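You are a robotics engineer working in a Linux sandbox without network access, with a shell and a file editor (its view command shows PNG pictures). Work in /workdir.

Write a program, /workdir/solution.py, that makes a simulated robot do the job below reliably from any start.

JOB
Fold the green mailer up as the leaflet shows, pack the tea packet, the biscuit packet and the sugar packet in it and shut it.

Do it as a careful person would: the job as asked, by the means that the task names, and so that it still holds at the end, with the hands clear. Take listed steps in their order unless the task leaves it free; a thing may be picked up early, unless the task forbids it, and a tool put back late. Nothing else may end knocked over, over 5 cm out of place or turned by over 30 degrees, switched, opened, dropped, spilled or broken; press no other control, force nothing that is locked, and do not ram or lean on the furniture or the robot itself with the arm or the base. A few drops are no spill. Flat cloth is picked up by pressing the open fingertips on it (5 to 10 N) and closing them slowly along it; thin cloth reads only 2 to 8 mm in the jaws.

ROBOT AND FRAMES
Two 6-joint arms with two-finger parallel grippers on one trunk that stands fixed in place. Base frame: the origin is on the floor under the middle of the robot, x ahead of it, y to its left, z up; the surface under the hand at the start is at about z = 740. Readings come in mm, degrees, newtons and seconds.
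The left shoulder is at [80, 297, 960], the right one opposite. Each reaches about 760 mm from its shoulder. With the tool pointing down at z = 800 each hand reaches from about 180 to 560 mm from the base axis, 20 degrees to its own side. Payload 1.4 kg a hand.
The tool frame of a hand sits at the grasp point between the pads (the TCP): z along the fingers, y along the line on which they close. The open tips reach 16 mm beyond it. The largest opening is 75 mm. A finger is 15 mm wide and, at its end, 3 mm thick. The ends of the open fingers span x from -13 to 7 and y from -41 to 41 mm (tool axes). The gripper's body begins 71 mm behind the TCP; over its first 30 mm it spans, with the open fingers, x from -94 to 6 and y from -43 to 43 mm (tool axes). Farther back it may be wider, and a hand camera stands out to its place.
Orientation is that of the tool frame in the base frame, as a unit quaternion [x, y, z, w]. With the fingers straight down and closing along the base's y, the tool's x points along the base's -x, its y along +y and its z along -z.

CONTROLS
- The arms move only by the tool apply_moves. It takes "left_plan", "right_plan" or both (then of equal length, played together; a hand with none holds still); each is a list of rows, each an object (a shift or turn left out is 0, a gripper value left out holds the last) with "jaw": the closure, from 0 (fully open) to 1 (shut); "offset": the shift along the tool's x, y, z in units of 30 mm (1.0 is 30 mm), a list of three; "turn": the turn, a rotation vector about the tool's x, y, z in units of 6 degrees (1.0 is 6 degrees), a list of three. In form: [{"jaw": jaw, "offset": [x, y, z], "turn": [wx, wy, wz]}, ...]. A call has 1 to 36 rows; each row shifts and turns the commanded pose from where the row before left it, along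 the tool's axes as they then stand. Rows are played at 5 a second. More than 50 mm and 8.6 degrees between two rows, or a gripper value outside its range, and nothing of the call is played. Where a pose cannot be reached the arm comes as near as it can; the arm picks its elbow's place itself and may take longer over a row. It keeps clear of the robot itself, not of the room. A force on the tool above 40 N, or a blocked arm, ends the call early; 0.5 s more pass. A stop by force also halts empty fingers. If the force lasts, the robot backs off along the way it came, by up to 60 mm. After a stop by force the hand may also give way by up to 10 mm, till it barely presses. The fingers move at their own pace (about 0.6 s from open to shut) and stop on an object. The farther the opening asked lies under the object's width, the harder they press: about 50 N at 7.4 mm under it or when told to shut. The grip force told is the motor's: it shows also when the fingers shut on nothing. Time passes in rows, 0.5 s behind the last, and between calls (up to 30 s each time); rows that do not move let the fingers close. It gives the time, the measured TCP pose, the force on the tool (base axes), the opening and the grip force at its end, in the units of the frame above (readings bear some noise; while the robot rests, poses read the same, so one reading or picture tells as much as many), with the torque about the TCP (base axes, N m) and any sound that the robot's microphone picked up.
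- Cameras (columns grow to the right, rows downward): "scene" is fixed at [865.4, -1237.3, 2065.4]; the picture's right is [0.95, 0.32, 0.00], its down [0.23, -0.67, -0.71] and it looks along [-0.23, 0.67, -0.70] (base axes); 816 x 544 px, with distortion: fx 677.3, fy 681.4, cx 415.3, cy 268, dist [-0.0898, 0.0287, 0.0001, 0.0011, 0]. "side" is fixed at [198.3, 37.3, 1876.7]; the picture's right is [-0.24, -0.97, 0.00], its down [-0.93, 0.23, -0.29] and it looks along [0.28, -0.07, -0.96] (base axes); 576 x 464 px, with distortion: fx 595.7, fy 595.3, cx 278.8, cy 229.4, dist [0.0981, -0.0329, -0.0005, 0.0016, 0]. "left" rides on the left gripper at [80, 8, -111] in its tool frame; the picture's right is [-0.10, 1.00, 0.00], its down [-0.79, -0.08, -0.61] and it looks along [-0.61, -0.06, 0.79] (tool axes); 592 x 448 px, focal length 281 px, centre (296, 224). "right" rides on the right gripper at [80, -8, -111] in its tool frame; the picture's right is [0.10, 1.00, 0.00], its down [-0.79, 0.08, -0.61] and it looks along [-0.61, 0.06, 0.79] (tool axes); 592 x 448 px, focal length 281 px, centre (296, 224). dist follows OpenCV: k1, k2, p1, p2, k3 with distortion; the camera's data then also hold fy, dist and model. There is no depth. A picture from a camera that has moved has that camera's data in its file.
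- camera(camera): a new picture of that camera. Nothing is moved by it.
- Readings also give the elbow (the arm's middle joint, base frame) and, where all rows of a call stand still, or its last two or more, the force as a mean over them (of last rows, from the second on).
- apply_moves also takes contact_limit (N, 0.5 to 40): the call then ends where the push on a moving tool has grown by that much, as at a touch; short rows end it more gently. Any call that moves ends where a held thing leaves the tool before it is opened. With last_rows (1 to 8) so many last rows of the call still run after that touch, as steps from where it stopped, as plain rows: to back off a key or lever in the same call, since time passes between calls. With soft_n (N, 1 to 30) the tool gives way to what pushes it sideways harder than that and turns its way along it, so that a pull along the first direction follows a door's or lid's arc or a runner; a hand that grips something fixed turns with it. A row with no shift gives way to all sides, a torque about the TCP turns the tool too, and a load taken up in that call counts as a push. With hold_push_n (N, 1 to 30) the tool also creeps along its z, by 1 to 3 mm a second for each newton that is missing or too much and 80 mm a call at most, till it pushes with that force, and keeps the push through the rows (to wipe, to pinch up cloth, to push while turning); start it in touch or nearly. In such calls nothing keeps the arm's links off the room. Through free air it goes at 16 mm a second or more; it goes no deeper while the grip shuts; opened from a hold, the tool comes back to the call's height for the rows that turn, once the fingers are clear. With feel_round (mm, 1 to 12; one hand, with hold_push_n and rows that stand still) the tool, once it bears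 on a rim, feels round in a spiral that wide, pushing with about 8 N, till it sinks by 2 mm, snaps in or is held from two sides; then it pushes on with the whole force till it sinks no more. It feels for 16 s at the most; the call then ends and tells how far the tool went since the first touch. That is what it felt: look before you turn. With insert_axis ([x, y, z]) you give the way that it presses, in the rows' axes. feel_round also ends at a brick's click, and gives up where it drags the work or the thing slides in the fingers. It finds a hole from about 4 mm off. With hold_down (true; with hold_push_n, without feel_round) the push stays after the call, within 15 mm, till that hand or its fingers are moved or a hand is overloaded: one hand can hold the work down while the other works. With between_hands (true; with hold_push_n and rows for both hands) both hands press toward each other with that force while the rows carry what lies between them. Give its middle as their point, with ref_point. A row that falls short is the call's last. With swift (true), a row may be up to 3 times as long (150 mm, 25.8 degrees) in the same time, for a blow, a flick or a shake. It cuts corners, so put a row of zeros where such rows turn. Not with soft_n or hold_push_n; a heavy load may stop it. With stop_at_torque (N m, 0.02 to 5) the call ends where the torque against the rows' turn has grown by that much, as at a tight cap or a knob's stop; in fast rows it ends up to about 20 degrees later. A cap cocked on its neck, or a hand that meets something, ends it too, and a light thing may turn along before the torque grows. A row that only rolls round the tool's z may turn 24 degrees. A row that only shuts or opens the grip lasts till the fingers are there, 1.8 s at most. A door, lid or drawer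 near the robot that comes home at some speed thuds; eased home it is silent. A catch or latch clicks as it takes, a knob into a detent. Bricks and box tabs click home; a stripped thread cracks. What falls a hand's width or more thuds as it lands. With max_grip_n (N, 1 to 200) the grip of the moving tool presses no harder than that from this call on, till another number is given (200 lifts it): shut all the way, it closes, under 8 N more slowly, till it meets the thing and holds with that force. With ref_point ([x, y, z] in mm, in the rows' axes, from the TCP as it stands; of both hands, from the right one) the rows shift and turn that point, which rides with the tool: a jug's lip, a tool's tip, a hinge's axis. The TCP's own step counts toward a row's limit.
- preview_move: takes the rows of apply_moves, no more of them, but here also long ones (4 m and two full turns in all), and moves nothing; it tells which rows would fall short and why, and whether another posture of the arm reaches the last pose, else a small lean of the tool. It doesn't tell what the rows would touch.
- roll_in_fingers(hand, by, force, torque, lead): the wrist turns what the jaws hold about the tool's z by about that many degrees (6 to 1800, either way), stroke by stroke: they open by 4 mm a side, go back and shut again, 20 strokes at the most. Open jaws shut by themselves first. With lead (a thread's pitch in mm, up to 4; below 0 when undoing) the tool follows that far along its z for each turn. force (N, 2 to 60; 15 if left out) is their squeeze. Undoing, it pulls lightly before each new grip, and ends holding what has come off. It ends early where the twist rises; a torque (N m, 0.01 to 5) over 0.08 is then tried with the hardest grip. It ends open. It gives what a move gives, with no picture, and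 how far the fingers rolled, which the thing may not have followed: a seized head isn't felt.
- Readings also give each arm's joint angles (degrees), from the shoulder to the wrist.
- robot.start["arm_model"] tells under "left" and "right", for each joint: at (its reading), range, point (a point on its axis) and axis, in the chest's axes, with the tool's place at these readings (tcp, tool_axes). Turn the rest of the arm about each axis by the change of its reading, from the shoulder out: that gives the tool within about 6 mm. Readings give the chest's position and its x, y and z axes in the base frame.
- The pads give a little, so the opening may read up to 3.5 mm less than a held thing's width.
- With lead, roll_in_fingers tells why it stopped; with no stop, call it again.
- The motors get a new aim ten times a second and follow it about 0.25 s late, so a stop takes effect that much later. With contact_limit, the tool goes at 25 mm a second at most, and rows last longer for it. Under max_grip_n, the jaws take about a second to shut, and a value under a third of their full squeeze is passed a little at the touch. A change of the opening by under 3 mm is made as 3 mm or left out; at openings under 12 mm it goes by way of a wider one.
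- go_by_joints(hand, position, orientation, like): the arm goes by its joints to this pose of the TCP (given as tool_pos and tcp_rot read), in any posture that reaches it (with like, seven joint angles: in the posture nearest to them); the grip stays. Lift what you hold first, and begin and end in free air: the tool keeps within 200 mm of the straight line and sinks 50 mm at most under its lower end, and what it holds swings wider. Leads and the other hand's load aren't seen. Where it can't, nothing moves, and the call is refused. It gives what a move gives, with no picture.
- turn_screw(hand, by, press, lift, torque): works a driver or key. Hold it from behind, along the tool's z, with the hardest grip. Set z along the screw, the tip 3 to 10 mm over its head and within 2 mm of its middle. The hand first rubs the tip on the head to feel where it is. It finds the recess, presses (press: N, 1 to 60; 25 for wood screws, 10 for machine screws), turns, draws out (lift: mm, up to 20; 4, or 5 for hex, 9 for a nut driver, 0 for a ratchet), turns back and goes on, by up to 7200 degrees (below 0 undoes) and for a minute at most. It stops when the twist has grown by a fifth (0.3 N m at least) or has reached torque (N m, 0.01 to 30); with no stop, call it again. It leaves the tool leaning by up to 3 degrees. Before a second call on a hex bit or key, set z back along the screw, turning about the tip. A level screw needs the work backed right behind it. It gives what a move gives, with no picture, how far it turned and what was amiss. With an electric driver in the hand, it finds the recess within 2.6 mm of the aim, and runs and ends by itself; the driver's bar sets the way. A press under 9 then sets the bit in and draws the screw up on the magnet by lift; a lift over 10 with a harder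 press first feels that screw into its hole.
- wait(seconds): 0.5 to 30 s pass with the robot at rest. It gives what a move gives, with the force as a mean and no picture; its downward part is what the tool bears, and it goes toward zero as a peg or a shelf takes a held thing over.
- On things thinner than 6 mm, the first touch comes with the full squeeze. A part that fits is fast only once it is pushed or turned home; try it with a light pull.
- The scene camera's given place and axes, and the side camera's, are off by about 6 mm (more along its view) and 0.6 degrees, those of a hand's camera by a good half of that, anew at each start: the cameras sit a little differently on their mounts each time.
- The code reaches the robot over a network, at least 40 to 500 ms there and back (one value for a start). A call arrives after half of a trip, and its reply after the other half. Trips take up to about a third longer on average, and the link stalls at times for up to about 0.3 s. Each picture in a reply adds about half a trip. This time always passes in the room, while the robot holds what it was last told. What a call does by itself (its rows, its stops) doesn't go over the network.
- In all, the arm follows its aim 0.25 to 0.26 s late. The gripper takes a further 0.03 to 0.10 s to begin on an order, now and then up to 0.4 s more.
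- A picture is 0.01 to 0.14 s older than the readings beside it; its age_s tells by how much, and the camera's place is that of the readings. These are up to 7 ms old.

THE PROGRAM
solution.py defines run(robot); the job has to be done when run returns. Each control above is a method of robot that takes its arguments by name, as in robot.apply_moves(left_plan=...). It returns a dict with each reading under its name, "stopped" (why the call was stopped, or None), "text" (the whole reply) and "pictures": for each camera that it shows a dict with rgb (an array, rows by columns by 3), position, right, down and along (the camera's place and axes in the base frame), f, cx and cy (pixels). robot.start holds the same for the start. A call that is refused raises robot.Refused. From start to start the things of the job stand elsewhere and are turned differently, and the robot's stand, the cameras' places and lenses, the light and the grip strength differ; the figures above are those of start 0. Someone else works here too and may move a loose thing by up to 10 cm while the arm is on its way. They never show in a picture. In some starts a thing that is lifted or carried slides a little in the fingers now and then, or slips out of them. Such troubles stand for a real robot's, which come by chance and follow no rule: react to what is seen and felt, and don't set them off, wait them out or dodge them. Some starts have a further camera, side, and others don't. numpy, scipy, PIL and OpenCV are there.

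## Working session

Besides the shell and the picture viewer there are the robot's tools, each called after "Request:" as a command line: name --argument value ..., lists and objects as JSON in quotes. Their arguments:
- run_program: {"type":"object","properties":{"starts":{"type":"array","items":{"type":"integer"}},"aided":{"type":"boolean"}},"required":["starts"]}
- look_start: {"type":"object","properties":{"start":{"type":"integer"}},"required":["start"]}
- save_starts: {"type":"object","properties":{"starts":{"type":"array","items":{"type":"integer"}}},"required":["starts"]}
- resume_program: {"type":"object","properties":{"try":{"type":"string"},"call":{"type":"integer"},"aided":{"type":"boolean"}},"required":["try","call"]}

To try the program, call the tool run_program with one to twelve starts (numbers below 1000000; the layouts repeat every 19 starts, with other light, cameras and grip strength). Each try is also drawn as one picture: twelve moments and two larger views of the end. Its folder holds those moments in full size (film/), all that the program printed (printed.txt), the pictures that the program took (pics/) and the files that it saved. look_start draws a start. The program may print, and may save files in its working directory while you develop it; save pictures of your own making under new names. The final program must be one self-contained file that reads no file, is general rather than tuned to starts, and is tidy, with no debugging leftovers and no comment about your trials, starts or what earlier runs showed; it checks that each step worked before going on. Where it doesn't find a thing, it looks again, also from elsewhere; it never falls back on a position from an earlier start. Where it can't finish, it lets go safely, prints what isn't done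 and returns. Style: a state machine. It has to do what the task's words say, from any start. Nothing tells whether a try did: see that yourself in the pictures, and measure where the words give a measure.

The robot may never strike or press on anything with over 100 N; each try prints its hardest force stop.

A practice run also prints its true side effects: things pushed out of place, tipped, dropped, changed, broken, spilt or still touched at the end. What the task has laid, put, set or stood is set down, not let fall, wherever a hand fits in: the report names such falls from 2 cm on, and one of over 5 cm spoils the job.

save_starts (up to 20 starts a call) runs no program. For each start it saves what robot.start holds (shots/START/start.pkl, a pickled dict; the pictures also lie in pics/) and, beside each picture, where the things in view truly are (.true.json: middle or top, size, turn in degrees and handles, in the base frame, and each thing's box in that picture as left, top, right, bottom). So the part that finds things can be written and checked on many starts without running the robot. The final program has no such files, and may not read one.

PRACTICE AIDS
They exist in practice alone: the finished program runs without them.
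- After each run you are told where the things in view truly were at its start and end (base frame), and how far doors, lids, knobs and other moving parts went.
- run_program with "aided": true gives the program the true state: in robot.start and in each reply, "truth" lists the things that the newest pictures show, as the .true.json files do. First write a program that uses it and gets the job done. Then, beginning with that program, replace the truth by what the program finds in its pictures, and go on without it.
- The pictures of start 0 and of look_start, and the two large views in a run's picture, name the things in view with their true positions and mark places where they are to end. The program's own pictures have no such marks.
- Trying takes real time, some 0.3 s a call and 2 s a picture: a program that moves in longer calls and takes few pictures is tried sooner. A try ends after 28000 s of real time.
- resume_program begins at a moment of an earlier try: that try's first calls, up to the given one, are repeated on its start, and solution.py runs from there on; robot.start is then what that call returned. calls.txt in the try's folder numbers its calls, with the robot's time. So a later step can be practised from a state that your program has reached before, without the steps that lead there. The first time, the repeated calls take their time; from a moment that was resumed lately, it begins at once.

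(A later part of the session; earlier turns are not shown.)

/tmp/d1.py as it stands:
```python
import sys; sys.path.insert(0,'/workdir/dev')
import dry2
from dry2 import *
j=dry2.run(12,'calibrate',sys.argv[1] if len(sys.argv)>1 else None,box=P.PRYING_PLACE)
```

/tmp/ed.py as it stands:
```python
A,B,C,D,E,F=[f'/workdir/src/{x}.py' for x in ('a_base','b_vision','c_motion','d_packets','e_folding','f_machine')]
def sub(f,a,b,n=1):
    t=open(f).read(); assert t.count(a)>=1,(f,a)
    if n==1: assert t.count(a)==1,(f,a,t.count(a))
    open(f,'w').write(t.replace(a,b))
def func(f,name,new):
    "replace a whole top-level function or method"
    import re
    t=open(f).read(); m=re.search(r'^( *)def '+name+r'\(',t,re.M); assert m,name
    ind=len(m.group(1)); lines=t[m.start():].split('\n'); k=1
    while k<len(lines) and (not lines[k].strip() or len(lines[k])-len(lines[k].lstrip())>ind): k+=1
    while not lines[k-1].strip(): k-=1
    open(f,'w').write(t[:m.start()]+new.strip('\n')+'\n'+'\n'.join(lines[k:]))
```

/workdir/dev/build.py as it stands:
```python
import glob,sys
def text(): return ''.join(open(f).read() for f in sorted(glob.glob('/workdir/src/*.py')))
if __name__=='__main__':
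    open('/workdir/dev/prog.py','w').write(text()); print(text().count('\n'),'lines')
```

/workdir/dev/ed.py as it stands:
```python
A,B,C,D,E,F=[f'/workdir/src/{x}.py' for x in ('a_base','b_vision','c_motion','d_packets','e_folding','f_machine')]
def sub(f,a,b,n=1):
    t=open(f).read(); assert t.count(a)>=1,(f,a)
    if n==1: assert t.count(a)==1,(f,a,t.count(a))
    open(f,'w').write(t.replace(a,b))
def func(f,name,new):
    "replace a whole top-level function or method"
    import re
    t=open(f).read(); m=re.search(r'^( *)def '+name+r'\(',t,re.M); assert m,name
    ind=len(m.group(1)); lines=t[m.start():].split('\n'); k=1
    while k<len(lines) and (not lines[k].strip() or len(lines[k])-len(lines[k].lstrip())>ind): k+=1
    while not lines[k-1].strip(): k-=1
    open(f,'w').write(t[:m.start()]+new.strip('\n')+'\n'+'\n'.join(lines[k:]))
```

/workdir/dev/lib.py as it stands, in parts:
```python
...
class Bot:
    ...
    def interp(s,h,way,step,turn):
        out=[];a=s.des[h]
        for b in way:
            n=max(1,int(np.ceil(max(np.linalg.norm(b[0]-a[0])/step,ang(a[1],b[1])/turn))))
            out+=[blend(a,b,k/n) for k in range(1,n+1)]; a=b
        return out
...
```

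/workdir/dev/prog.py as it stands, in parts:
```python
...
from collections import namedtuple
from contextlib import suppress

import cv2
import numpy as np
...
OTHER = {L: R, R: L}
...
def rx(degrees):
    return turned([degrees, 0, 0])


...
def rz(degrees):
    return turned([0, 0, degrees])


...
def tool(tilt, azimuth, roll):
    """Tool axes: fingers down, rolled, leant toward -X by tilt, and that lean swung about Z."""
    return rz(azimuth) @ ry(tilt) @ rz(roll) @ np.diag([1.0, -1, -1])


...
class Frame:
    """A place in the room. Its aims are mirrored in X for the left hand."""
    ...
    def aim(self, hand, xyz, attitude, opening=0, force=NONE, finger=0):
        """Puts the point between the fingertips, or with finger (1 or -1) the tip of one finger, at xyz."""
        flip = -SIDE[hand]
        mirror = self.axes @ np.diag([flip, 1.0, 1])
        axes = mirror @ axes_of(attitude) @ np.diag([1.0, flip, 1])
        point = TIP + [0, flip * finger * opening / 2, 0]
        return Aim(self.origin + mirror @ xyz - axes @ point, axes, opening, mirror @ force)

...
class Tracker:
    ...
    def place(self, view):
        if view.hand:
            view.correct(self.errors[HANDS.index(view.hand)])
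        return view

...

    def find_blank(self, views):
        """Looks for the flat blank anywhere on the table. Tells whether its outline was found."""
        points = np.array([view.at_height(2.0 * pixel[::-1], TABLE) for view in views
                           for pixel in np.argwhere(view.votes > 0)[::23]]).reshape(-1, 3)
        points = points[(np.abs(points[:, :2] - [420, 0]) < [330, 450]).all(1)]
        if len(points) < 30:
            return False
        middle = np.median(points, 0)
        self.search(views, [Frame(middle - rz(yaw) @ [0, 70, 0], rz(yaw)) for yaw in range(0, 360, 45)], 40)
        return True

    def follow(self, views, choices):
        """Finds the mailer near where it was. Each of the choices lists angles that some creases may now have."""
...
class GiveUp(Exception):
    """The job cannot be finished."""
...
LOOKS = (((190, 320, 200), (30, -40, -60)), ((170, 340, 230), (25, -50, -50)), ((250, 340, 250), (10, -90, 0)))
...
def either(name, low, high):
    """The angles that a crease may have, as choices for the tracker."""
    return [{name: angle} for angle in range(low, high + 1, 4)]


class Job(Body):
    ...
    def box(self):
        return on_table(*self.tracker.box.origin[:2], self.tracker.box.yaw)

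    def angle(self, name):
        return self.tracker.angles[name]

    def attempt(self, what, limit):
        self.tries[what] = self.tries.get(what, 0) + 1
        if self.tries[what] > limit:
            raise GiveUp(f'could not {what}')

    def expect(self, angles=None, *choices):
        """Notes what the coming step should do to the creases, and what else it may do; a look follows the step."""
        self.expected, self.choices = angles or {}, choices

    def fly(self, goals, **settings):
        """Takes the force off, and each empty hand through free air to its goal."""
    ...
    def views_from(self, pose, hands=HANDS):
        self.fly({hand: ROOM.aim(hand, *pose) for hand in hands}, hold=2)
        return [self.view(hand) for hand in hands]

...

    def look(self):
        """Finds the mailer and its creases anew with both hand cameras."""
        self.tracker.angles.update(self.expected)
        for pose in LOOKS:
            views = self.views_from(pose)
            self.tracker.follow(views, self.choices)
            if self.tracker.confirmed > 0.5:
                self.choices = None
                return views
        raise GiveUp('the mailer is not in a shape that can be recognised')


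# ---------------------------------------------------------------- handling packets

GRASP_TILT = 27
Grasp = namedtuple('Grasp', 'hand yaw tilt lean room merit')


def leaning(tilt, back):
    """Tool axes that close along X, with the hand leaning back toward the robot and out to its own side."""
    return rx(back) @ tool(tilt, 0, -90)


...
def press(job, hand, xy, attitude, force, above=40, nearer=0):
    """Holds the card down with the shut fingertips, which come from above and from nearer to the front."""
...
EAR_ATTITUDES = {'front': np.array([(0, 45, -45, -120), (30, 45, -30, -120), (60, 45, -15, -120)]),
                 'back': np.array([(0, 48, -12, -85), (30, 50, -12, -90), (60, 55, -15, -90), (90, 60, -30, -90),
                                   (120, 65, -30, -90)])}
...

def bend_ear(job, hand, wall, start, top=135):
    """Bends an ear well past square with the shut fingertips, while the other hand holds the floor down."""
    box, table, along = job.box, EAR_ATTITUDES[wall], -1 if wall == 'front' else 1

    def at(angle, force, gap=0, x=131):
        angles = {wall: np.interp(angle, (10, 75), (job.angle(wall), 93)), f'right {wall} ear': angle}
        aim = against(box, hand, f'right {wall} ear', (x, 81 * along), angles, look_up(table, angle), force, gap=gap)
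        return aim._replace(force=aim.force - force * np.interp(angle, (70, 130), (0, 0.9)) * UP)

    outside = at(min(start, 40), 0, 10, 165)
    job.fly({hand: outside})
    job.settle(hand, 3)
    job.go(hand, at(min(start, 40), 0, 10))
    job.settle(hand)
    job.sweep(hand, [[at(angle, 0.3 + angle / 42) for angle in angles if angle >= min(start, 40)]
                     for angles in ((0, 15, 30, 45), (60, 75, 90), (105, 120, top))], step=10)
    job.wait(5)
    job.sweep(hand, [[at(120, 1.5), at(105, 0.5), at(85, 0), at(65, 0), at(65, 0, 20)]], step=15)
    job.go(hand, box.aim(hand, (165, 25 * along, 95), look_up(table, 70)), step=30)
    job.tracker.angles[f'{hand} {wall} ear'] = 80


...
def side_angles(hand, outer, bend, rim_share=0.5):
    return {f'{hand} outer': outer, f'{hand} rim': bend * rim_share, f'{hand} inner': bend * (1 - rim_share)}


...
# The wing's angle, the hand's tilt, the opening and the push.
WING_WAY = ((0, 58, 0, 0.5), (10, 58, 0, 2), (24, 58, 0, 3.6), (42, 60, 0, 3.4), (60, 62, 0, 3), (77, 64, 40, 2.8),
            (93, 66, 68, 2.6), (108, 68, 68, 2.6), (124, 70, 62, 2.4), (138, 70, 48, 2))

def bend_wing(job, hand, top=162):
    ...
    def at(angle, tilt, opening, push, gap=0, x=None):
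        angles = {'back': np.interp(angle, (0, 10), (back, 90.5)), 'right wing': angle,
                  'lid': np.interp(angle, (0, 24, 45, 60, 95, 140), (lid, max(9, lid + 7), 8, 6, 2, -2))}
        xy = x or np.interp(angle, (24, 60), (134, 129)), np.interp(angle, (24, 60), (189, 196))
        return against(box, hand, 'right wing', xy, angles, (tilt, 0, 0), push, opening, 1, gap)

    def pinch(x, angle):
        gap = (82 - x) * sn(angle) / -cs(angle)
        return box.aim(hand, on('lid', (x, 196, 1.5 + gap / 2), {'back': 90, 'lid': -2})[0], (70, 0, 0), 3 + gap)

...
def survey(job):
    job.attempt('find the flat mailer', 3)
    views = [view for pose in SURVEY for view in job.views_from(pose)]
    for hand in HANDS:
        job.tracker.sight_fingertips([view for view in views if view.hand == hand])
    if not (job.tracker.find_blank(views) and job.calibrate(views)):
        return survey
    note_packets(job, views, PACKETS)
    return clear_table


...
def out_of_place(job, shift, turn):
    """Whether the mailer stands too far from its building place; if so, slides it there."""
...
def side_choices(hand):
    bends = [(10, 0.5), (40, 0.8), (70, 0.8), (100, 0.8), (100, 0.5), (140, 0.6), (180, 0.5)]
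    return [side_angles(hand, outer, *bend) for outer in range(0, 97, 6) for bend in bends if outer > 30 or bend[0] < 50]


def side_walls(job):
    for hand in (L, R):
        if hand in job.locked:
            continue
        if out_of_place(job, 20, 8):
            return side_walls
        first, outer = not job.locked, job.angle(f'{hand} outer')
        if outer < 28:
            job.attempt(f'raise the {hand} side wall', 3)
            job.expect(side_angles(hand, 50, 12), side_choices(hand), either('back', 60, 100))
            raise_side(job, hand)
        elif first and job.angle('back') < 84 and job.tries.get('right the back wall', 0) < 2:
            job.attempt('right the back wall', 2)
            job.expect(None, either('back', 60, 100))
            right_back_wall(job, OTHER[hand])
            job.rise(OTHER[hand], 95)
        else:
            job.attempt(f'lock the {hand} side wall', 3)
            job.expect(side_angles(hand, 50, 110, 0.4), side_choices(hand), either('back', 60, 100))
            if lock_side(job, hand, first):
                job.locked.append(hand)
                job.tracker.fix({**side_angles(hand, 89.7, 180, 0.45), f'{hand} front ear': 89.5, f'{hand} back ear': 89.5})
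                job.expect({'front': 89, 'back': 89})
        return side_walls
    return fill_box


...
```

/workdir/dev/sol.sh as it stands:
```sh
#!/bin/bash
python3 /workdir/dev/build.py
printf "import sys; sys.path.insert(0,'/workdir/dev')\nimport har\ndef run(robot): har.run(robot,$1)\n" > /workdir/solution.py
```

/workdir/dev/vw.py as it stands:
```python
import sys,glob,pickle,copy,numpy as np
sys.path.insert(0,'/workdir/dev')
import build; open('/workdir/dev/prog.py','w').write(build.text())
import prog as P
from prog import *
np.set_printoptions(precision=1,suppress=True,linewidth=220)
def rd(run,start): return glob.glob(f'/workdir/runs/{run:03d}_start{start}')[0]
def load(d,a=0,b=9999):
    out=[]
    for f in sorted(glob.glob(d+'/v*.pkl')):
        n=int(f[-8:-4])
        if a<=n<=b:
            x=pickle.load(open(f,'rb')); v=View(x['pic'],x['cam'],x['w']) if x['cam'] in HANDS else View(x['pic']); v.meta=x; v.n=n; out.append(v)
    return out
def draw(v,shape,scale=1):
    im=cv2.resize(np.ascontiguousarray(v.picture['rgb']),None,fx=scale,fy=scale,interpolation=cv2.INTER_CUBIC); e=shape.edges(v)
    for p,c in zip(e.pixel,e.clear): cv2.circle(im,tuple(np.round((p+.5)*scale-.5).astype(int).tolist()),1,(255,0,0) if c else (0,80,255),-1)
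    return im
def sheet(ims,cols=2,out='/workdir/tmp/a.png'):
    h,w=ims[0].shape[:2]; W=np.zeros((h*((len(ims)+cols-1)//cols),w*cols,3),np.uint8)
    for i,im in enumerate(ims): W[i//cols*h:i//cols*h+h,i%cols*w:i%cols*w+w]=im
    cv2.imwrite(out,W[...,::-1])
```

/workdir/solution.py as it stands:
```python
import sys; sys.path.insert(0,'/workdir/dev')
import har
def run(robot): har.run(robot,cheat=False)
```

```bash
cd /workdir; cat > /tmp/e5.py <<'E'
import sys; sys.path.insert(0,'/workdir/dev')
from ed import *
sub(A,'from contextlib import suppress\n','from contextlib import suppress\nfrom copy import deepcopy\n')
sub(B,'''    def find_blank(self, views):
        """Looks for the flat blank anywhere on the table. Tells whether its outline was found."""''','''    def find(self, views):
        """Looks for the mailer anywhere on the table. Tells whether enough green was seen."""''')
sub(F,'job.tracker.find_blank(views)','job.tracker.find(views)')
func(C,'look','''    def look(self):
        """Finds the mailer and its creases anew with both hand cameras, near where it was or else anywhere."""
        def fits():
            for pose in LOOKS:
                views = self.views_from(pose)
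                for anywhere in (False, True):
                    fit = deepcopy(self.tracker)
                    if not anywhere or fit.find(views):
                        fit.follow(views, self.choices)
                        yield fit

        self.tracker.angles.update(self.expected)
        best = None
        for fit in fits():
            if not best or fit.confirmed > best.confirmed:
                best = fit
            if best.confirmed > 0.72:
                break
        if best.confirmed < 0.5:
            raise GiveUp('the mailer is not in a shape that can be recognised')
        self.tracker, self.choices = best, None
''')
sub(E,'def bend_ear(job, hand, wall, start, top=135):','def bend_ear(job, hand, wall, start):')
sub(E,'''    box, table, along = job.box, EAR_ATTITUDES[wall], -1 if wall == 'front' else 1
''','''    box, table = job.box, EAR_ATTITUDES[wall]
    along, top = (-1, 135) if wall == 'front' else (1, 157)
''')
func(F,'ears','''def loose_ears(job, hand):
    """The ears that stand out over a flat side wall and would jam it, each with its angle."""
    least = 79 - 4 * max(0, job.tries.get(f'fold the {hand} ears in', 0) - 1)
    angles = {wall: job.angle(f'{hand} {wall} ear') for wall in ('front', 'back')}
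    return {wall: angle for wall, angle in angles.items() if angle < least and job.angle(f'{hand} outer') < 28}


def ears(job):
    for hand in (R, L):
        todo = loose_ears(job, hand)
        if todo and not out_of_place(job, 20, 8):
            job.attempt(f'fold the {hand} ears in', 5)
            job.expect({f'{hand} {wall} ear': 84 for wall in todo}, either('back', 60, 100), either('front', 60, 100),
                       *[either(f'{hand} {wall} ear', -40, 130) for wall in ('front', 'back')])
            job.fly({hand: job.box.aim(hand, (170, -80, 130), EAR_ATTITUDES['front'][0, 1:])})
            press(job, OTHER[hand], (20, 20), rx(17) @ tool(20, 0, 0), 20, above=90)
            for wall, start in todo.items():
                bend_ear(job, hand, wall, start)
        if todo:
            return ears
    return side_walls
''')
sub(F,'''        if out_of_place(job, 20, 8):
            return side_walls
''','''        if loose_ears(job, hand):
            return ears
        if out_of_place(job, 20, 8):
            return side_walls
''')
sub(F,'''            job.expect(side_angles(hand, 50, 110, 0.4), side_choices(hand), either('back', 60, 100))''',
'''            job.expect(side_angles(hand, 50, 110, 0.4), side_choices(hand), either('back', 60, 100))''')
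sub(F,"side_angles(hand, 89.7, 180, 0.45)","side_angles(hand, 89.7, 180)")
sub(F,"job.expect({'front': 89, 'back': 89})","job.expect({'front': 89, 'back': 89},\n                           *[either(f'{OTHER[hand]} {wall} ear', 50, 100) for wall in ('front', 'back') if first])")
sub(E,"job.tracker.angles[f'{hand} {wall} ear'] = 80","job.tracker.angles[f'{hand} {wall} ear'] = 84")
sub(E,'''WING_WAY = ((0, 58, 0, 0.5), (10, 58, 0, 2), (24, 58, 0, 3.6), (42, 60, 0, 3.4), (60, 62, 0, 3), (77, 64, 40, 2.8),
            (93, 66, 68, 2.6), (108, 68, 68, 2.6), (124, 70, 62, 2.4), (138, 70, 48, 2))''',
'''WING_WAY = ((0, 58, 0, 0.5), (10, 58, 0, 2), (24, 58, 0, 3.6), (42, 60, 0, 3.4), (60, 62, 0, 3.1), (77, 64, 40, 3),
            (93, 66, 68, 2.9), (108, 68, 68, 2.9), (124, 70, 62, 2.6), (138, 70, 48, 2))''')
sub(E,'''                  'lid': np.interp(angle, (0, 24, 45, 60, 95, 140), (lid, max(9, lid + 7), 8, 6, 2, -2))}
        xy = x or np.interp(angle, (24, 60), (134, 129)), np.interp(angle, (24, 60), (189, 196))''',
'''                  'lid': lid + np.interp(angle, (0, 24, 45, 60, 95, 140), (0, 12, 12, 10, 5, 2))}
        xy = x or np.interp(angle, (24, 60, 85, 140), (134, 127, 122, 126)), np.interp(angle, (24, 60), (189, 196))''')
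sub(E,"{'back': 90, 'lid': -2})[0], (70, 0, 0), 3 + gap)","{'back': 90, 'lid': lid + 3})[0], (70, 0, 0), 3 + gap)")
E
python3 /tmp/e5.py; python3 dev/build.py; cat > /tmp/v4.py <<'E'
import sys,pickle,time; sys.path.insert(0,'/workdir/dev')
from vw import *
d=rd(92,18); L_=pickle.load(open(d+'/look0073.pkl','rb')); vs=load(d,66,67)
t=copy.deepcopy(L_['prior']); [t.place(v) for v in vs]; t0=time.time(); t.find(vs); t.follow(vs,L_['choices']); print(t.confirmed,t.box.origin,t.box.yaw,L_['box'],time.time()-t0)
# standing box, prior off by 100 mm
for run,st,n in ((92,6,489),(92,7,298),(92,7,250)):
    d=rd(run,st); L_=pickle.load(open(d+f'/look{n:04d}.pkl','rb')); vs=load(d,n-1,n)
    for anywhere in (0,1):
      for sh,tn in (((100,0,0),0),((0,100,0),20),((-70,-70,0),-20)):
        t=copy.deepcopy(L_['prior']); t.box=Frame(t.box.origin+sh,rz(tn)@t.box.axes); [t.place(v) for v in vs]; t0=time.time()
        if anywhere: t.find(vs)
        t.follow(vs,L_['choices']); print(n,anywhere,sh,round(t.confirmed,2),t.box.origin,round(t.box.yaw),L_['box'],round(time.time()-t0,1))
        if anywhere: break
E
python3 /tmp/v4.py
```

```text
1974 lines
0.8766355140186916 [474.2   3.1 740. ] 14.240361998638129 (482.0, 3.0, 742.0, 14.0, 0) 0.6918706893920898
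489 0 (100, 0, 0) 0.86 [415.5  -4.4 739.8] -88 (422.0, -3.0, 741.0, -87.0, 0) 0.1
489 0 (0, 100, 0) 0.86 [415.5  -4.4 739.8] -88 (422.0, -3.0, 741.0, -87.0, 0) 0.2
489 0 (-70, -70, 0) 0.86 [415.5  -4.4 739.8] -88 (422.0, -3.0, 741.0, -87.0, 0) 0.2
489 1 (100, 0, 0) 0.86 [415.5  -4.4 739.8] -88 (422.0, -3.0, 741.0, -87.0, 0) 0.6
298 0 (100, 0, 0) 0.9 [416.9   4.8 739.9] -91 (424.0, 5.0, 741.0, -91.0, 0) 0.9
298 0 (0, 100, 0) 0.9 [416.9   4.8 739.9] -91 (424.0, 5.0, 741.0, -91.0, 0) 0.9
298 0 (-70, -70, 0) 0.9 [416.9   4.8 739.9] -91 (424.0, 5.0, 741.0, -91.0, 0) 1.0
298 1 (100, 0, 0) 0.9 [416.9   4.8 739.9] -91 (424.0, 5.0, 741.0, -91.0, 0) 1.4
250 0 (100, 0, 0) 0.94 [413.3   8.6 739.8] -90 (421.0, 7.0, 741.0, -90.0, 0) 0.9
250 0 (0, 100, 0) 0.94 [413.3   8.6 739.8] -90 (421.0, 7.0, 741.0, -90.0, 0) 0.9
250 0 (-70, -70, 0) 0.94 [413.3   8.6 739.8] -90 (421.0, 7.0, 741.0, -90.0, 0) 0.9
250 1 (100, 0, 0) 0.94 [413.3   8.6 739.8] -90 (421.0, 7.0, 741.0, -90.0, 0) 1.3
```

```bash
cd /workdir; dev/sol.sh "cheat=False"; timeout 500 python3 /tmp/d1.py 2>&1 | cut -c1-210 | grep -v '^[a-z_]* \[' | tail -22
```

```text
1974 lines
   pry_ear:1315 < front_is_ajar:1785 < back_wall:1797 | CMDhands=40(2/3 j5 body) 
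   fly:1010 < views_from:1021 |  | l:front=0,f+0,3/17
   fly:1010 < views_from:1021 |  | l:floor=0,f-0,3/15
   bend_back_wall:1399 < back_wall:1796 | table left=2(1/2 body) 
   fly:1010 < views_from:1021 |  | r:floor=0,f-0,2/13 r:front=-1,body,2/13 r:right front ear=2,body,2/13
   sweep:891 < bend_front_wall:1420 < front_wall:1811 | hands=31(3/4 body body) 
   sweep:891 < bend_front_wall:1420 < front_wall:1811 | CMDhands=37(0/1 body body) hands=28(0/1 body body) 
   sweep:891 < bend_front_wall:1424 < front_wall:1811 | hands=35(0/8 body body) 
   fly:1010 < views_from:1021 |  | l:floor=0,f-0,3/21
   fly:1010 < views_from:1021 |  | r:floor=0,f+0,3/21
   roll_side:1584 < lock_side:1611 < side_walls:1878 | hands=23(4/5 j5 j5) 
   let_go:1448 < lock_side:1613 < side_walls:1878 | CMDhands=27(1/3 j5 j5) hands=23(0/3 j5 j5) 
   let_go:1449 < lock_side:1613 | hands=23(0/1 j5 j5) 
   roll_side:1584 < lock_side:1611 < side_walls:1878 | hands=24(4/5 j5 j5) CMDhands=37(4/5 j5 j5) 
   seat_side:1598 < lock_side:1615 < side_walls:1878 | CMDhands=30(0/10 j5 j5) hands=24(0/10 j5 j5) 
   seat_side:1599 < lock_side:1615 < side_walls:1878 | hands=36(0/4 j5 j5) 
   pack:1225 < fill_box:1898 |  | l:lid=7,f+2,1/4
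   bend_tuck:1671 < tuck:1925 | ik right=4(24/25 [ 25.  29. 149. -84.  55. -87.]) 
layout 12 rows 2642 calls 370 pics 56 wait 161.0 tries {'measure the arms against the blank': 1, 'lift a corner of the blank': 1, 'break the front crease': 1, 'break the back crease': 1, 'stand the back wall up
```

Request:
run_program --starts '[37,38,39,41,43,46,47,50,21,25,26,29]' --aided true

```text
start 37: the program ran to its end; ended at 1244 s after 652 calls; force stops 0; side effects: none; picture: runs/093_start37/film.png
truly, at the start (base frame, mm): green mailer middle [524.0, -123.0, 741.0], turned 35.0 degrees; tea packet middle [349.0, 245.0, 748.0], turned -157.0 degrees; green mailer inside top [521.0, -120.0, 743.0], turned 35.0 degrees; biscuit packet middle [486.0, 238.0, 748.0], turned -8.0 degrees; sugar packet middle [334.0, -465.0, 748.0], turned -63.0 degrees; green mailer tuck flap middle [363.0, 106.0, 741.0], turned to -0.0 degrees (shut 90.0, open 0.0); green mailer lid middle [415.0, 32.0, 741.0], turned to -0.0 degrees (shut 90.0, open 0.0); green mailer left inner wall middle [352.0, -243.0, 741.0], turned to 0.0 degrees (shut 90.0, open 0.0); green mailer left lid wing middle [326.0, -31.0, 741.0], turned to 0.0 degrees (shut 90.0, open 0.0); green mailer left wall top middle [384.0, -220.0, 741.0], turned to 0.0 degrees (shut 90.0, open 0.0); green mailer left outer wall middle [417.0, -198.0, 741.0], turned to -0.0 degrees (shut 90.0, open 0.0); green mailer left back ear middle [374.0, -113.0, 741.0], turned to 0.0 degrees (shut 90.0, open 0.0); green mailer right lid wing middle [505.0, 95.0, 741.0], turned to 0.0 degrees (shut 90.0, open 0.0); green mailer back wall middle [469.0, -45.0, 741.0], turned to -0.0 degrees (shut 90.0, open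 0.0); green mailer left front ear middle [482.0, -267.0, 741.0], turned to -0.0 degrees (shut 90.0, open 0.0); green mailer right back ear middle [565.0, 21.0, 741.0], turned to 0.0 degrees (shut 90.0, open 0.0)
truly, at the end (base frame, mm): green mailer middle [417.0, 9.0, 741.0], turned -90.0 degrees; tea packet middle [419.0, 12.0, 751.0], turned 179.0 degrees; green mailer inside top [421.0, 9.0, 743.0], turned -90.0 degrees; biscuit packet middle [420.0, 11.0, 768.0], turned -1.0 degrees; sugar packet middle [417.0, 10.0, 784.0], turned 1.0 degrees; green mailer left wall top middle [417.0, 100.0, 815.0], turned to 89.5 degrees (shut 90.0, open 0.0); green mailer left lid wing middle [484.0, 118.0, 871.0], turned to 0.3 degrees (shut 90.0, open 0.0); green mailer right lid wing middle [467.0, -95.0, 873.0], turned to 35.5 degrees (shut 90.0, open 0.0); green mailer right wall top middle [417.0, -81.0, 815.0], turned to 90.3 degrees (shut 90.0, open 0.0); green mailer left front ear middle [385.0, 100.0, 777.0], turned to 89.5 degrees (shut 90.0, open 0.0); green mailer left outer wall middle [417.0, 103.0, 778.0], turned to 89.6 degrees (shut 90.0, open 0.0); green mailer right front ear middle [384.0, -81.0, 777.0], turned to 89.5 degrees (shut 90.0, open 0.0); green mailer left inner wall middle [417.0, 96.0, 779.0], turned to 90.0 degrees (shut 90.0, open 0.0); green mailer right outer wall middle [417.0, -84.0, 778.0], turned to 89.6 degrees (shut 90.0, open 0.0); green mailer right inner wall middle [417.0, -77.0, 779.0], turned to 89.1 degrees (shut 90.0, open 0.0); green mailer left back ear middle [450.0, 99.0, 777.0], turned to 89.5 degrees (shut 90.0, open 0.0)
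truly, parts that move: green mailer tuck flap turns from 90 (shut) to 0 (open) degrees: -0 at the start, -0 to 0.1 on the way, 0 at the end; green mailer lid turns from 90 (shut) to 0 (open) degrees: -0 at the start, -23 to 0.5 on the way, -8 at the end; green mailer left inner wall turns from 90 (shut) to 0 (open) degrees: 0 at the start, -0.1 to 109.4 on the way, 90 at the end; green mailer left lid wing turns from 90 (shut) to 0 (open) degrees: 0 at the start, 0 to 0.6 on the way, 0.3 at the end; green mailer left wall top turns from 90 (shut) to 0 (open) degrees: 0 at the start, -0.1 to 98.9 on the way, 89.5 at the end; green mailer left outer wall turns from 90 (shut) to 0 (open) degrees: -0 at the start, -0 to 90.4 on the way, 89.6 at the end; green mailer left back ear turns from 90 (shut) to 0 (open) degrees: 0 at the start, -29.7 to 155 on the way, 89.5 at the end; green mailer right lid wing turns from 90 (shut) to 0 (open) degrees: 0 at the start, -30.1 to 69.9 on the way, 35.5 at the end

start 38: the program ran to its end; ended at 798 s after 379 calls; force stops 0; side effects: none; picture: runs/093_start38/film.png
truly, at the start (base frame, mm): green mailer middle [449.0, 50.0, 741.0], turned -57.0 degrees; tea packet middle [373.0, 398.0, 748.0], turned -24.0 degrees; green mailer inside top [452.0, 53.0, 743.0], turned -57.0 degrees; biscuit packet middle [532.0, 409.0, 748.0], turned -113.0 degrees; sugar packet middle [481.0, -223.0, 748.0], turned -51.0 degrees; green mailer front wall middle [370.0, -2.0, 741.0], turned to -0.0 degrees (shut 90.0, open 0.0); green mailer left front ear middle [306.0, 96.0, 741.0], turned to -0.0 degrees (shut 90.0, open 0.0); green mailer right front ear middle [435.0, -99.0, 741.0], turned to -0.0 degrees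 (shut 90.0, open 0.0); green mailer left outer wall middle [377.0, 159.0, 741.0], turned to -0.0 degrees (shut 90.0, open 0.0); green mailer left wall top middle [356.0, 192.0, 741.0], turned to 0.0 degrees (shut 90.0, open 0.0); green mailer right outer wall middle [521.0, -58.0, 741.0], turned to -0.0 degrees (shut 90.0, open 0.0); green mailer left inner wall middle [334.0, 225.0, 741.0], turned to 0.0 degrees (shut 90.0, open 0.0); green mailer right wall top middle [543.0, -91.0, 741.0], turned to 0.0 degrees (shut 90.0, open 0.0); green mailer back wall middle [529.0, 103.0, 741.0], turned to -0.0 degrees (shut 90.0, open 0.0); green mailer left back ear middle [464.0, 199.0, 741.0], turned to 0.0 degrees (shut 90.0, open 0.0); green mailer right inner wall middle [564.0, -124.0, 741.0], turned to 0.0 degrees (shut 90.0, open 0.0)
truly, at the end (base frame, mm): green mailer middle [270.0, 181.0, 741.0], turned -119.0 degrees; tea packet middle [365.0, 449.0, 748.0], turned 0.0 degrees; green mailer inside top [273.0, 179.0, 743.0], turned -119.0 degrees; biscuit packet middle [521.0, 447.0, 748.0], turned 180.0 degrees; sugar packet middle [519.0, -412.0, 748.0], turned 0.0 degrees; green mailer front wall middle [217.0, 211.0, 778.0], turned to 87.8 degrees (shut 90.0, open 0.0); green mailer right front ear middle [195.0, 117.0, 778.0], turned to 83.2 degrees (shut 90.0, open 0.0); green mailer left inner wall middle [328.0, 287.0, 827.0], turned to 70.2 degrees (shut 90.0, open 0.0); green mailer right back ear middle [262.0, 74.0, 782.0], turned to 73.6 degrees (shut 90.0, open 0.0); green mailer left wall top middle [340.0, 308.0, 798.0], turned to 17.5 degrees (shut 90.0, open 0.0); green mailer back wall middle [331.0, 148.0, 777.0], turned to 73.3 degrees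 (shut 90.0, open 0.0); green mailer lid middle [362.0, 130.0, 863.0], turned to -9.4 degrees (shut 90.0, open 0.0); green mailer right outer wall middle [207.0, 68.0, 742.0], turned to 0.2 degrees (shut 90.0, open 0.0); green mailer left front ear middle [285.0, 278.0, 778.0], turned to 85.1 degrees (shut 90.0, open 0.0); green mailer right lid wing middle [315.0, 32.0, 860.0], turned to -16.0 degrees (shut 90.0, open 0.0); green mailer left lid wing middle [415.0, 226.0, 863.0], turned to 0.1 degrees (shut 90.0, open 0.0)
truly, parts that move: green mailer front wall turns from 90 (shut) to 0 (open) degrees: -0 at the start, -0 to 152.7 on the way, 87.8 at the end; green mailer left front ear turns from 90 (shut) to 0 (open) degrees: -0 at the start, -50.3 to 145.5 on the way, 85.1 at the end; green mailer right front ear turns from 90 (shut) to 0 (open) degrees: -0 at the start, -47.2 to 144.1 on the way, 83.2 at the end; green mailer left outer wall turns from 90 (shut) to 0 (open) degrees: -0 at the start, -0.5 to 90.4 on the way, 47.1 at the end; green mailer left wall top turns from 90 (shut) to 0 (open) degrees: 0 at the start, -0.1 to 99.1 on the way, 17.5 at the end; green mailer right outer wall turns from 90 (shut) to 0 (open) degrees: -0 at the start, -0.5 to 7.5 on the way, 0.2 at the end; green mailer left inner wall turns from 90 (shut) to 0 (open) degrees: 0 at the start, -0.1 to 117.4 on the way, 70.2 at the end; green mailer right wall top turns from 90 (shut) to 0 (open) degrees: 0 at the start, 0 to 1.1 on the way, 0.6 at the end

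start 39: the program ran to its end; ended at 1361 s after 617 calls; force stops 0; side effects: none; picture: runs/093_start39/film.png
truly, at the start (base frame, mm): green mailer middle [506.0, 18.0, 741.0], turned 113.0 degrees; tea packet middle [370.0, 368.0, 748.0], turned -38.0 degrees; green mailer inside top [503.0, 16.0, 743.0], turned 113.0 degrees; biscuit packet middle [585.0, 255.0, 748.0], turned -108.0 degrees; sugar packet middle [437.0, -332.0, 748.0], turned -109.0 degrees; green mailer right inner wall middle [423.0, 210.0, 741.0], turned to 0.0 degrees (shut 90.0, open 0.0); green mailer tuck flap middle [249.0, -93.0, 741.0], turned to -0.0 degrees (shut 90.0, open 0.0); green mailer right wall top middle [439.0, 174.0, 741.0], turned to 0.0 degrees (shut 90.0, open 0.0); green mailer lid middle [332.0, -57.0, 741.0], turned to -0.0 degrees (shut 90.0, open 0.0); green mailer right back ear middle [374.0, 87.0, 741.0], turned to 0.0 degrees (shut 90.0, open 0.0); green mailer right outer wall middle [455.0, 137.0, 741.0], turned to -0.0 degrees (shut 90.0, open 0.0); green mailer left lid wing middle [376.0, -157.0, 741.0], turned to 0.0 degrees (shut 90.0, open 0.0); green mailer right lid wing middle [289.0, 43.0, 741.0], turned to 0.0 degrees (shut 90.0, open 0.0); green mailer back wall middle [418.0, -20.0, 741.0], turned to -0.0 degrees (shut 90.0, open 0.0); green mailer right front ear middle [546.0, 162.0, 741.0], turned to -0.0 degrees (shut 90.0, open 0.0); green mailer left back ear middle [466.0, -126.0, 741.0], turned to 0.0 degrees (shut 90.0, open 0.0)
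truly, at the end (base frame, mm): green mailer middle [434.0, 10.0, 741.0], turned -92.0 degrees; tea packet middle [433.0, 14.0, 751.0], turned -5.0 degrees; green mailer inside top [438.0, 10.0, 743.0], turned -92.0 degrees; biscuit packet middle [438.0, 14.0, 768.0], turned -5.0 degrees; sugar packet middle [438.0, 8.0, 784.0], turned 1.0 degrees; green mailer left wall top middle [437.0, 100.0, 814.0], turned to 90.6 degrees (shut 90.0, open 0.0); green mailer right wall top middle [431.0, -80.0, 815.0], turned to 90.0 degrees (shut 90.0, open 0.0); green mailer left front ear middle [404.0, 101.0, 777.0], turned to 89.5 degrees (shut 90.0, open 0.0); green mailer right front ear middle [399.0, -79.0, 777.0], turned to 89.5 degrees (shut 90.0, open 0.0); green mailer left outer wall middle [437.0, 103.0, 778.0], turned to 89.6 degrees (shut 90.0, open 0.0); green mailer left lid wing middle [438.0, 90.0, 785.0], turned to 94.3 degrees (shut 90.0, open 0.0); green mailer left inner wall middle [437.0, 96.0, 778.0], turned to 88.9 degrees (shut 90.0, open 0.0); green mailer right outer wall middle [431.0, -84.0, 778.0], turned to 89.6 degrees (shut 90.0, open 0.0); green mailer right lid wing middle [434.0, -70.0, 785.0], turned to 94.9 degrees (shut 90.0, open 0.0); green mailer right inner wall middle [432.0, -77.0, 779.0], turned to 89.4 degrees (shut 90.0, open 0.0); green mailer left back ear middle [469.0, 99.0, 776.0], turned to 89.5 degrees (shut 90.0, open 0.0)
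truly, parts that move: green mailer right inner wall turns from 90 (shut) to 0 (open) degrees: 0 at the start, -0.1 to 110 on the way, 89.4 at the end; green mailer tuck flap turns from 90 (shut) to 0 (open) degrees: -0 at the start, -0 to 115 on the way, 88.1 at the end; green mailer right wall top turns from 90 (shut) to 0 (open) degrees: 0 at the start, 0 to 99 on the way, 90 at the end; green mailer lid turns from 90 (shut) to 0 (open) degrees: -0 at the start, -20.1 to 91.5 on the way, 91.5 at the end; green mailer right back ear turns from 90 (shut) to 0 (open) degrees: 0 at the start, -13.5 to 160.4 on the way, 89.5 at the end; green mailer right outer wall turns from 90 (shut) to 0 (open) degrees: -0 at the start, -0.5 to 90.4 on the way, 89.6 at the end; green mailer left lid wing turns from 90 (shut) to 0 (open) degrees: 0 at the start, 0 to 162.6 on the way, 94.3 at the end; green mailer right lid wing turns from 90 (shut) to 0 (open) degrees: 0 at the start, -30.5 to 163.7 on the way, 94.9 at the end

start 41: the program ran to its end; ended at 1310 s after 605 calls; force stops 0; side effects: none; picture: runs/093_start41/film.png
truly, at the start (base frame, mm): green mailer middle [398.0, 27.0, 741.0], turned -58.0 degrees; tea packet middle [364.0, 323.0, 748.0], turned 176.0 degrees; green mailer inside top [402.0, 29.0, 743.0], turned -58.0 degrees; biscuit packet middle [507.0, 348.0, 748.0], turned 55.0 degrees; sugar packet middle [345.0, -200.0, 748.0], turned 128.0 degrees; green mailer left inner wall middle [287.0, 204.0, 741.0], turned to 0.0 degrees (shut 90.0, open 0.0); green mailer left wall top middle [308.0, 170.0, 741.0], turned to 0.0 degrees (shut 90.0, open 0.0); green mailer front wall middle [318.0, -24.0, 741.0], turned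 to 0.0 degrees (shut 90.0, open 0.0); green mailer left outer wall middle [329.0, 137.0, 741.0], turned to -0.0 degrees (shut 90.0, open 0.0); green mailer left back ear middle [416.0, 175.0, 741.0], turned to 0.0 degrees (shut 90.0, open 0.0); green mailer right front ear middle [380.0, -122.0, 741.0], turned to -0.0 degrees (shut 90.0, open 0.0); green mailer left front ear middle [257.0, 75.0, 741.0], turned to -0.0 degrees (shut 90.0, open 0.0); green mailer left lid wing middle [500.0, 220.0, 741.0], turned to 0.0 degrees (shut 90.0, open 0.0); green mailer right outer wall middle [467.0, -84.0, 741.0], turned to -0.0 degrees (shut 90.0, open 0.0); green mailer back wall middle [479.0, 77.0, 741.0], turned to -0.0 degrees (shut 90.0, open 0.0); green mailer right wall top middle [489.0, -117.0, 741.0], turned to 0.0 degrees (shut 90.0, open 0.0)
truly, at the end (base frame, mm): green mailer middle [416.0, 12.0, 741.0], turned -90.0 degrees; tea packet middle [417.0, 19.0, 751.0], turned 179.0 degrees; green mailer inside top [420.0, 12.0, 743.0], turned -90.0 degrees; biscuit packet middle [422.0, 19.0, 768.0], turned -2.0 degrees; sugar packet middle [420.0, 13.0, 784.0], turned 2.0 degrees; green mailer right lid wing middle [459.0, -92.0, 872.0], turned to 36.8 degrees (shut 90.0, open 0.0); green mailer left lid wing middle [476.0, 121.0, 872.0], turned to 0.1 degrees (shut 90.0, open 0.0); green mailer left wall top middle [416.0, 102.0, 815.0], turned to 89.6 degrees (shut 90.0, open 0.0); green mailer right wall top middle [416.0, -78.0, 814.0], turned to 91.1 degrees (shut 90.0, open 0.0); green mailer left front ear middle [383.0, 102.0, 777.0], turned to 89.5 degrees (shut 90.0, open 0.0); green mailer right front ear middle [383.0, -78.0, 777.0], turned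 to 89.5 degrees (shut 90.0, open 0.0); green mailer left outer wall middle [416.0, 106.0, 778.0], turned to 89.6 degrees (shut 90.0, open 0.0); green mailer left inner wall middle [416.0, 99.0, 779.0], turned to 89.8 degrees (shut 90.0, open 0.0); green mailer right outer wall middle [416.0, -81.0, 778.0], turned to 89.6 degrees (shut 90.0, open 0.0); green mailer right inner wall middle [416.0, -74.0, 778.0], turned to 88.4 degrees (shut 90.0, open 0.0); green mailer left back ear middle [448.0, 102.0, 776.0], turned to 89.5 degrees (shut 90.0, open 0.0)
truly, parts that move: green mailer left inner wall turns from 90 (shut) to 0 (open) degrees: 0 at the start, -0.1 to 110.5 on the way, 89.8 at the end; green mailer left wall top turns from 90 (shut) to 0 (open) degrees: 0 at the start, -0.1 to 97.6 on the way, 89.6 at the end; green mailer front wall turns from 90 (shut) to 0 (open) degrees: 0 at the start, 0 to 144.8 on the way, 89.3 at the end; green mailer left outer wall turns from 90 (shut) to 0 (open) degrees: -0 at the start, -0.4 to 90.4 on the way, 89.6 at the end; green mailer left back ear turns from 90 (shut) to 0 (open) degrees: 0 at the start, -26.8 to 151.7 on the way, 89.5 at the end; green mailer right front ear turns from 90 (shut) to 0 (open) degrees: -0 at the start, -24.1 to 147.6 on the way, 89.5 at the end; green mailer left front ear turns from 90 (shut) to 0 (open) degrees: -0 at the start, -22.7 to 148.1 on the way, 89.5 at the end; green mailer left lid wing turns from 90 (shut) to 0 (open) degrees: 0 at the start, 0 to 0.2 on the way, 0.1 at the end

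start 43: the program ran to its end; ended at 1281 s after 608 calls; force stops 0; side effects: none; picture: runs/093_start43/film.png
truly, at the start (base frame, mm): green mailer middle [464.0, -28.0, 741.0], turned 149.0 degrees; tea packet middle [529.0, 277.0, 748.0], turned -151.0 degrees; green mailer inside top [462.0, -31.0, 743.0], turned 149.0 degrees; biscuit packet middle [332.0, 213.0, 748.0], turned -79.0 degrees; sugar packet middle [534.0, -309.0, 748.0], turned 102.0 degrees; green mailer right front ear middle [414.0, 113.0, 741.0], turned to -0.0 degrees (shut 90.0, open 0.0); green mailer right inner wall middle [286.0, 80.0, 741.0], turned to 0.0 degrees (shut 90.0, open 0.0); green mailer right wall top middle [319.0, 60.0, 741.0], turned to 0.0 degrees (shut 90.0, open 0.0); green mailer right lid wing middle [273.0, -133.0, 741.0], turned to 0.0 degrees (shut 90.0, open 0.0); green mailer right outer wall middle [353.0, 40.0, 741.0], turned to -0.0 degrees (shut 90.0, open 0.0); green mailer right back ear middle [316.0, -48.0, 741.0], turned to 0.0 degrees (shut 90.0, open 0.0); green mailer lid middle [366.0, -190.0, 741.0], turned to -0.0 degrees (shut 90.0, open 0.0); green mailer back wall middle [415.0, -110.0, 741.0], turned to -0.0 degrees (shut 90.0, open 0.0); green mailer tuck flap middle [320.0, -267.0, 741.0], turned to -0.0 degrees (shut 90.0, open 0.0); green mailer front wall middle [514.0, 54.0, 741.0], turned to 0.0 degrees (shut 90.0, open 0.0); green mailer left lid wing middle [460.0, -246.0, 741.0], turned to 0.0 degrees (shut 90.0, open 0.0)
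truly, at the end (base frame, mm): green mailer middle [424.0, 3.0, 741.0], turned -89.0 degrees; tea packet middle [428.0, 4.0, 751.0], turned 180.0 degrees; green mailer inside top [428.0, 3.0, 743.0], turned -89.0 degrees; biscuit packet middle [426.0, 5.0, 768.0], turned -1.0 degrees; sugar packet middle [428.0, 3.0, 784.0], turned -179.0 degrees; green mailer left wall top middle [423.0, 93.0, 815.0], turned to 89.7 degrees (shut 90.0, open 0.0); green mailer right lid wing middle [475.0, -101.0, 873.0], turned to 35.7 degrees (shut 90.0, open 0.0); green mailer left lid wing middle [489.0, 113.0, 871.0], turned to 0.2 degrees (shut 90.0, open 0.0); green mailer right wall top middle [425.0, -87.0, 814.0], turned to 90.6 degrees (shut 90.0, open 0.0); green mailer left front ear middle [391.0, 93.0, 777.0], turned to 89.5 degrees (shut 90.0, open 0.0); green mailer right front ear middle [392.0, -87.0, 777.0], turned to 89.5 degrees (shut 90.0, open 0.0); green mailer left outer wall middle [423.0, 96.0, 778.0], turned to 89.6 degrees (shut 90.0, open 0.0); green mailer left inner wall middle [423.0, 89.0, 779.0], turned to 89.7 degrees (shut 90.0, open 0.0); green mailer right outer wall middle [425.0, -91.0, 778.0], turned to 89.6 degrees (shut 90.0, open 0.0); green mailer right inner wall middle [425.0, -83.0, 778.0], turned to 88.9 degrees (shut 90.0, open 0.0); green mailer left back ear middle [456.0, 93.0, 777.0], turned to 89.5 degrees (shut 90.0, open 0.0)
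truly, parts that move: green mailer right front ear turns from 90 (shut) to 0 (open) degrees: -0 at the start, -49 to 143.5 on the way, 89.5 at the end; green mailer right inner wall turns from 90 (shut) to 0 (open) degrees: 0 at the start, -0.1 to 99 on the way, 88.9 at the end; green mailer right wall top turns from 90 (shut) to 0 (open) degrees: 0 at the start, -0.1 to 99.4 on the way, 90.6 at the end; green mailer right lid wing turns from 90 (shut) to 0 (open) degrees: 0 at the start, -33 to 70.3 on the way, 35.7 at the end; green mailer right outer wall turns from 90 (shut) to 0 (open) degrees: -0 at the start, -0.4 to 90.3 on the way, 89.6 at the end; green mailer right back ear turns from 90 (shut) to 0 (open) degrees: 0 at the start, -13.5 to 157.8 on the way, 89.5 at the end; green mailer lid turns from 90 (shut) to 0 (open) degrees: -0 at the start, -22.6 to 0.6 on the way, -5.8 at the end; green mailer back wall turns from 90 (shut) to 0 (open) degrees: -0 at the start, -0.1 to 147.1 on the way, 90.3 at the end

start 46: the program ran to its end; ended at 1284 s after 552 calls; force stops 0; side effects: none; picture: runs/093_start46/film.png
truly, at the start (base frame, mm): green mailer middle [398.0, 77.0, 741.0], turned -67.0 degrees; tea packet middle [440.0, 499.0, 748.0], turned -165.0 degrees; green mailer inside top [402.0, 78.0, 743.0], turned -67.0 degrees; biscuit packet middle [335.0, 408.0, 748.0], turned 163.0 degrees; sugar packet middle [502.0, -230.0, 748.0], turned -144.0 degrees; green mailer left inner wall middle [315.0, 269.0, 741.0], turned to 0.0 degrees (shut 90.0, open 0.0); green mailer front wall middle [311.0, 39.0, 741.0], turned to -0.0 degrees (shut 90.0, open 0.0); green mailer right front ear middle [358.0, -67.0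, 741.0], turned to -0.0 degrees (shut 90.0, open 0.0); green mailer left wall top middle [331.0, 233.0, 741.0], turned to 0.0 degrees (shut 90.0, open 0.0); green mailer left outer wall middle [347.0, 196.0, 741.0], turned to -0.0 degrees (shut 90.0, open 0.0); green mailer left front ear middle [266.0, 146.0, 741.0], turned to -0.0 degrees (shut 90.0, open 0.0); green mailer left back ear middle [439.0, 221.0, 741.0], turned to 0.0 degrees (shut 90.0, open 0.0); green mailer right outer wall middle [450.0, -43.0, 741.0], turned to -0.0 degrees (shut 90.0, open 0.0); green mailer right wall top middle [465.0, -79.0, 741.0], turned to 0.0 degrees (shut 90.0, open 0.0); green mailer left lid wing middle [529.0, 252.0, 741.0], turned to 0.0 degrees (shut 90.0, open 0.0); green mailer right inner wall middle [481.0, -115.0, 741.0], turned to 0.0 degrees (shut 90.0, open 0.0)
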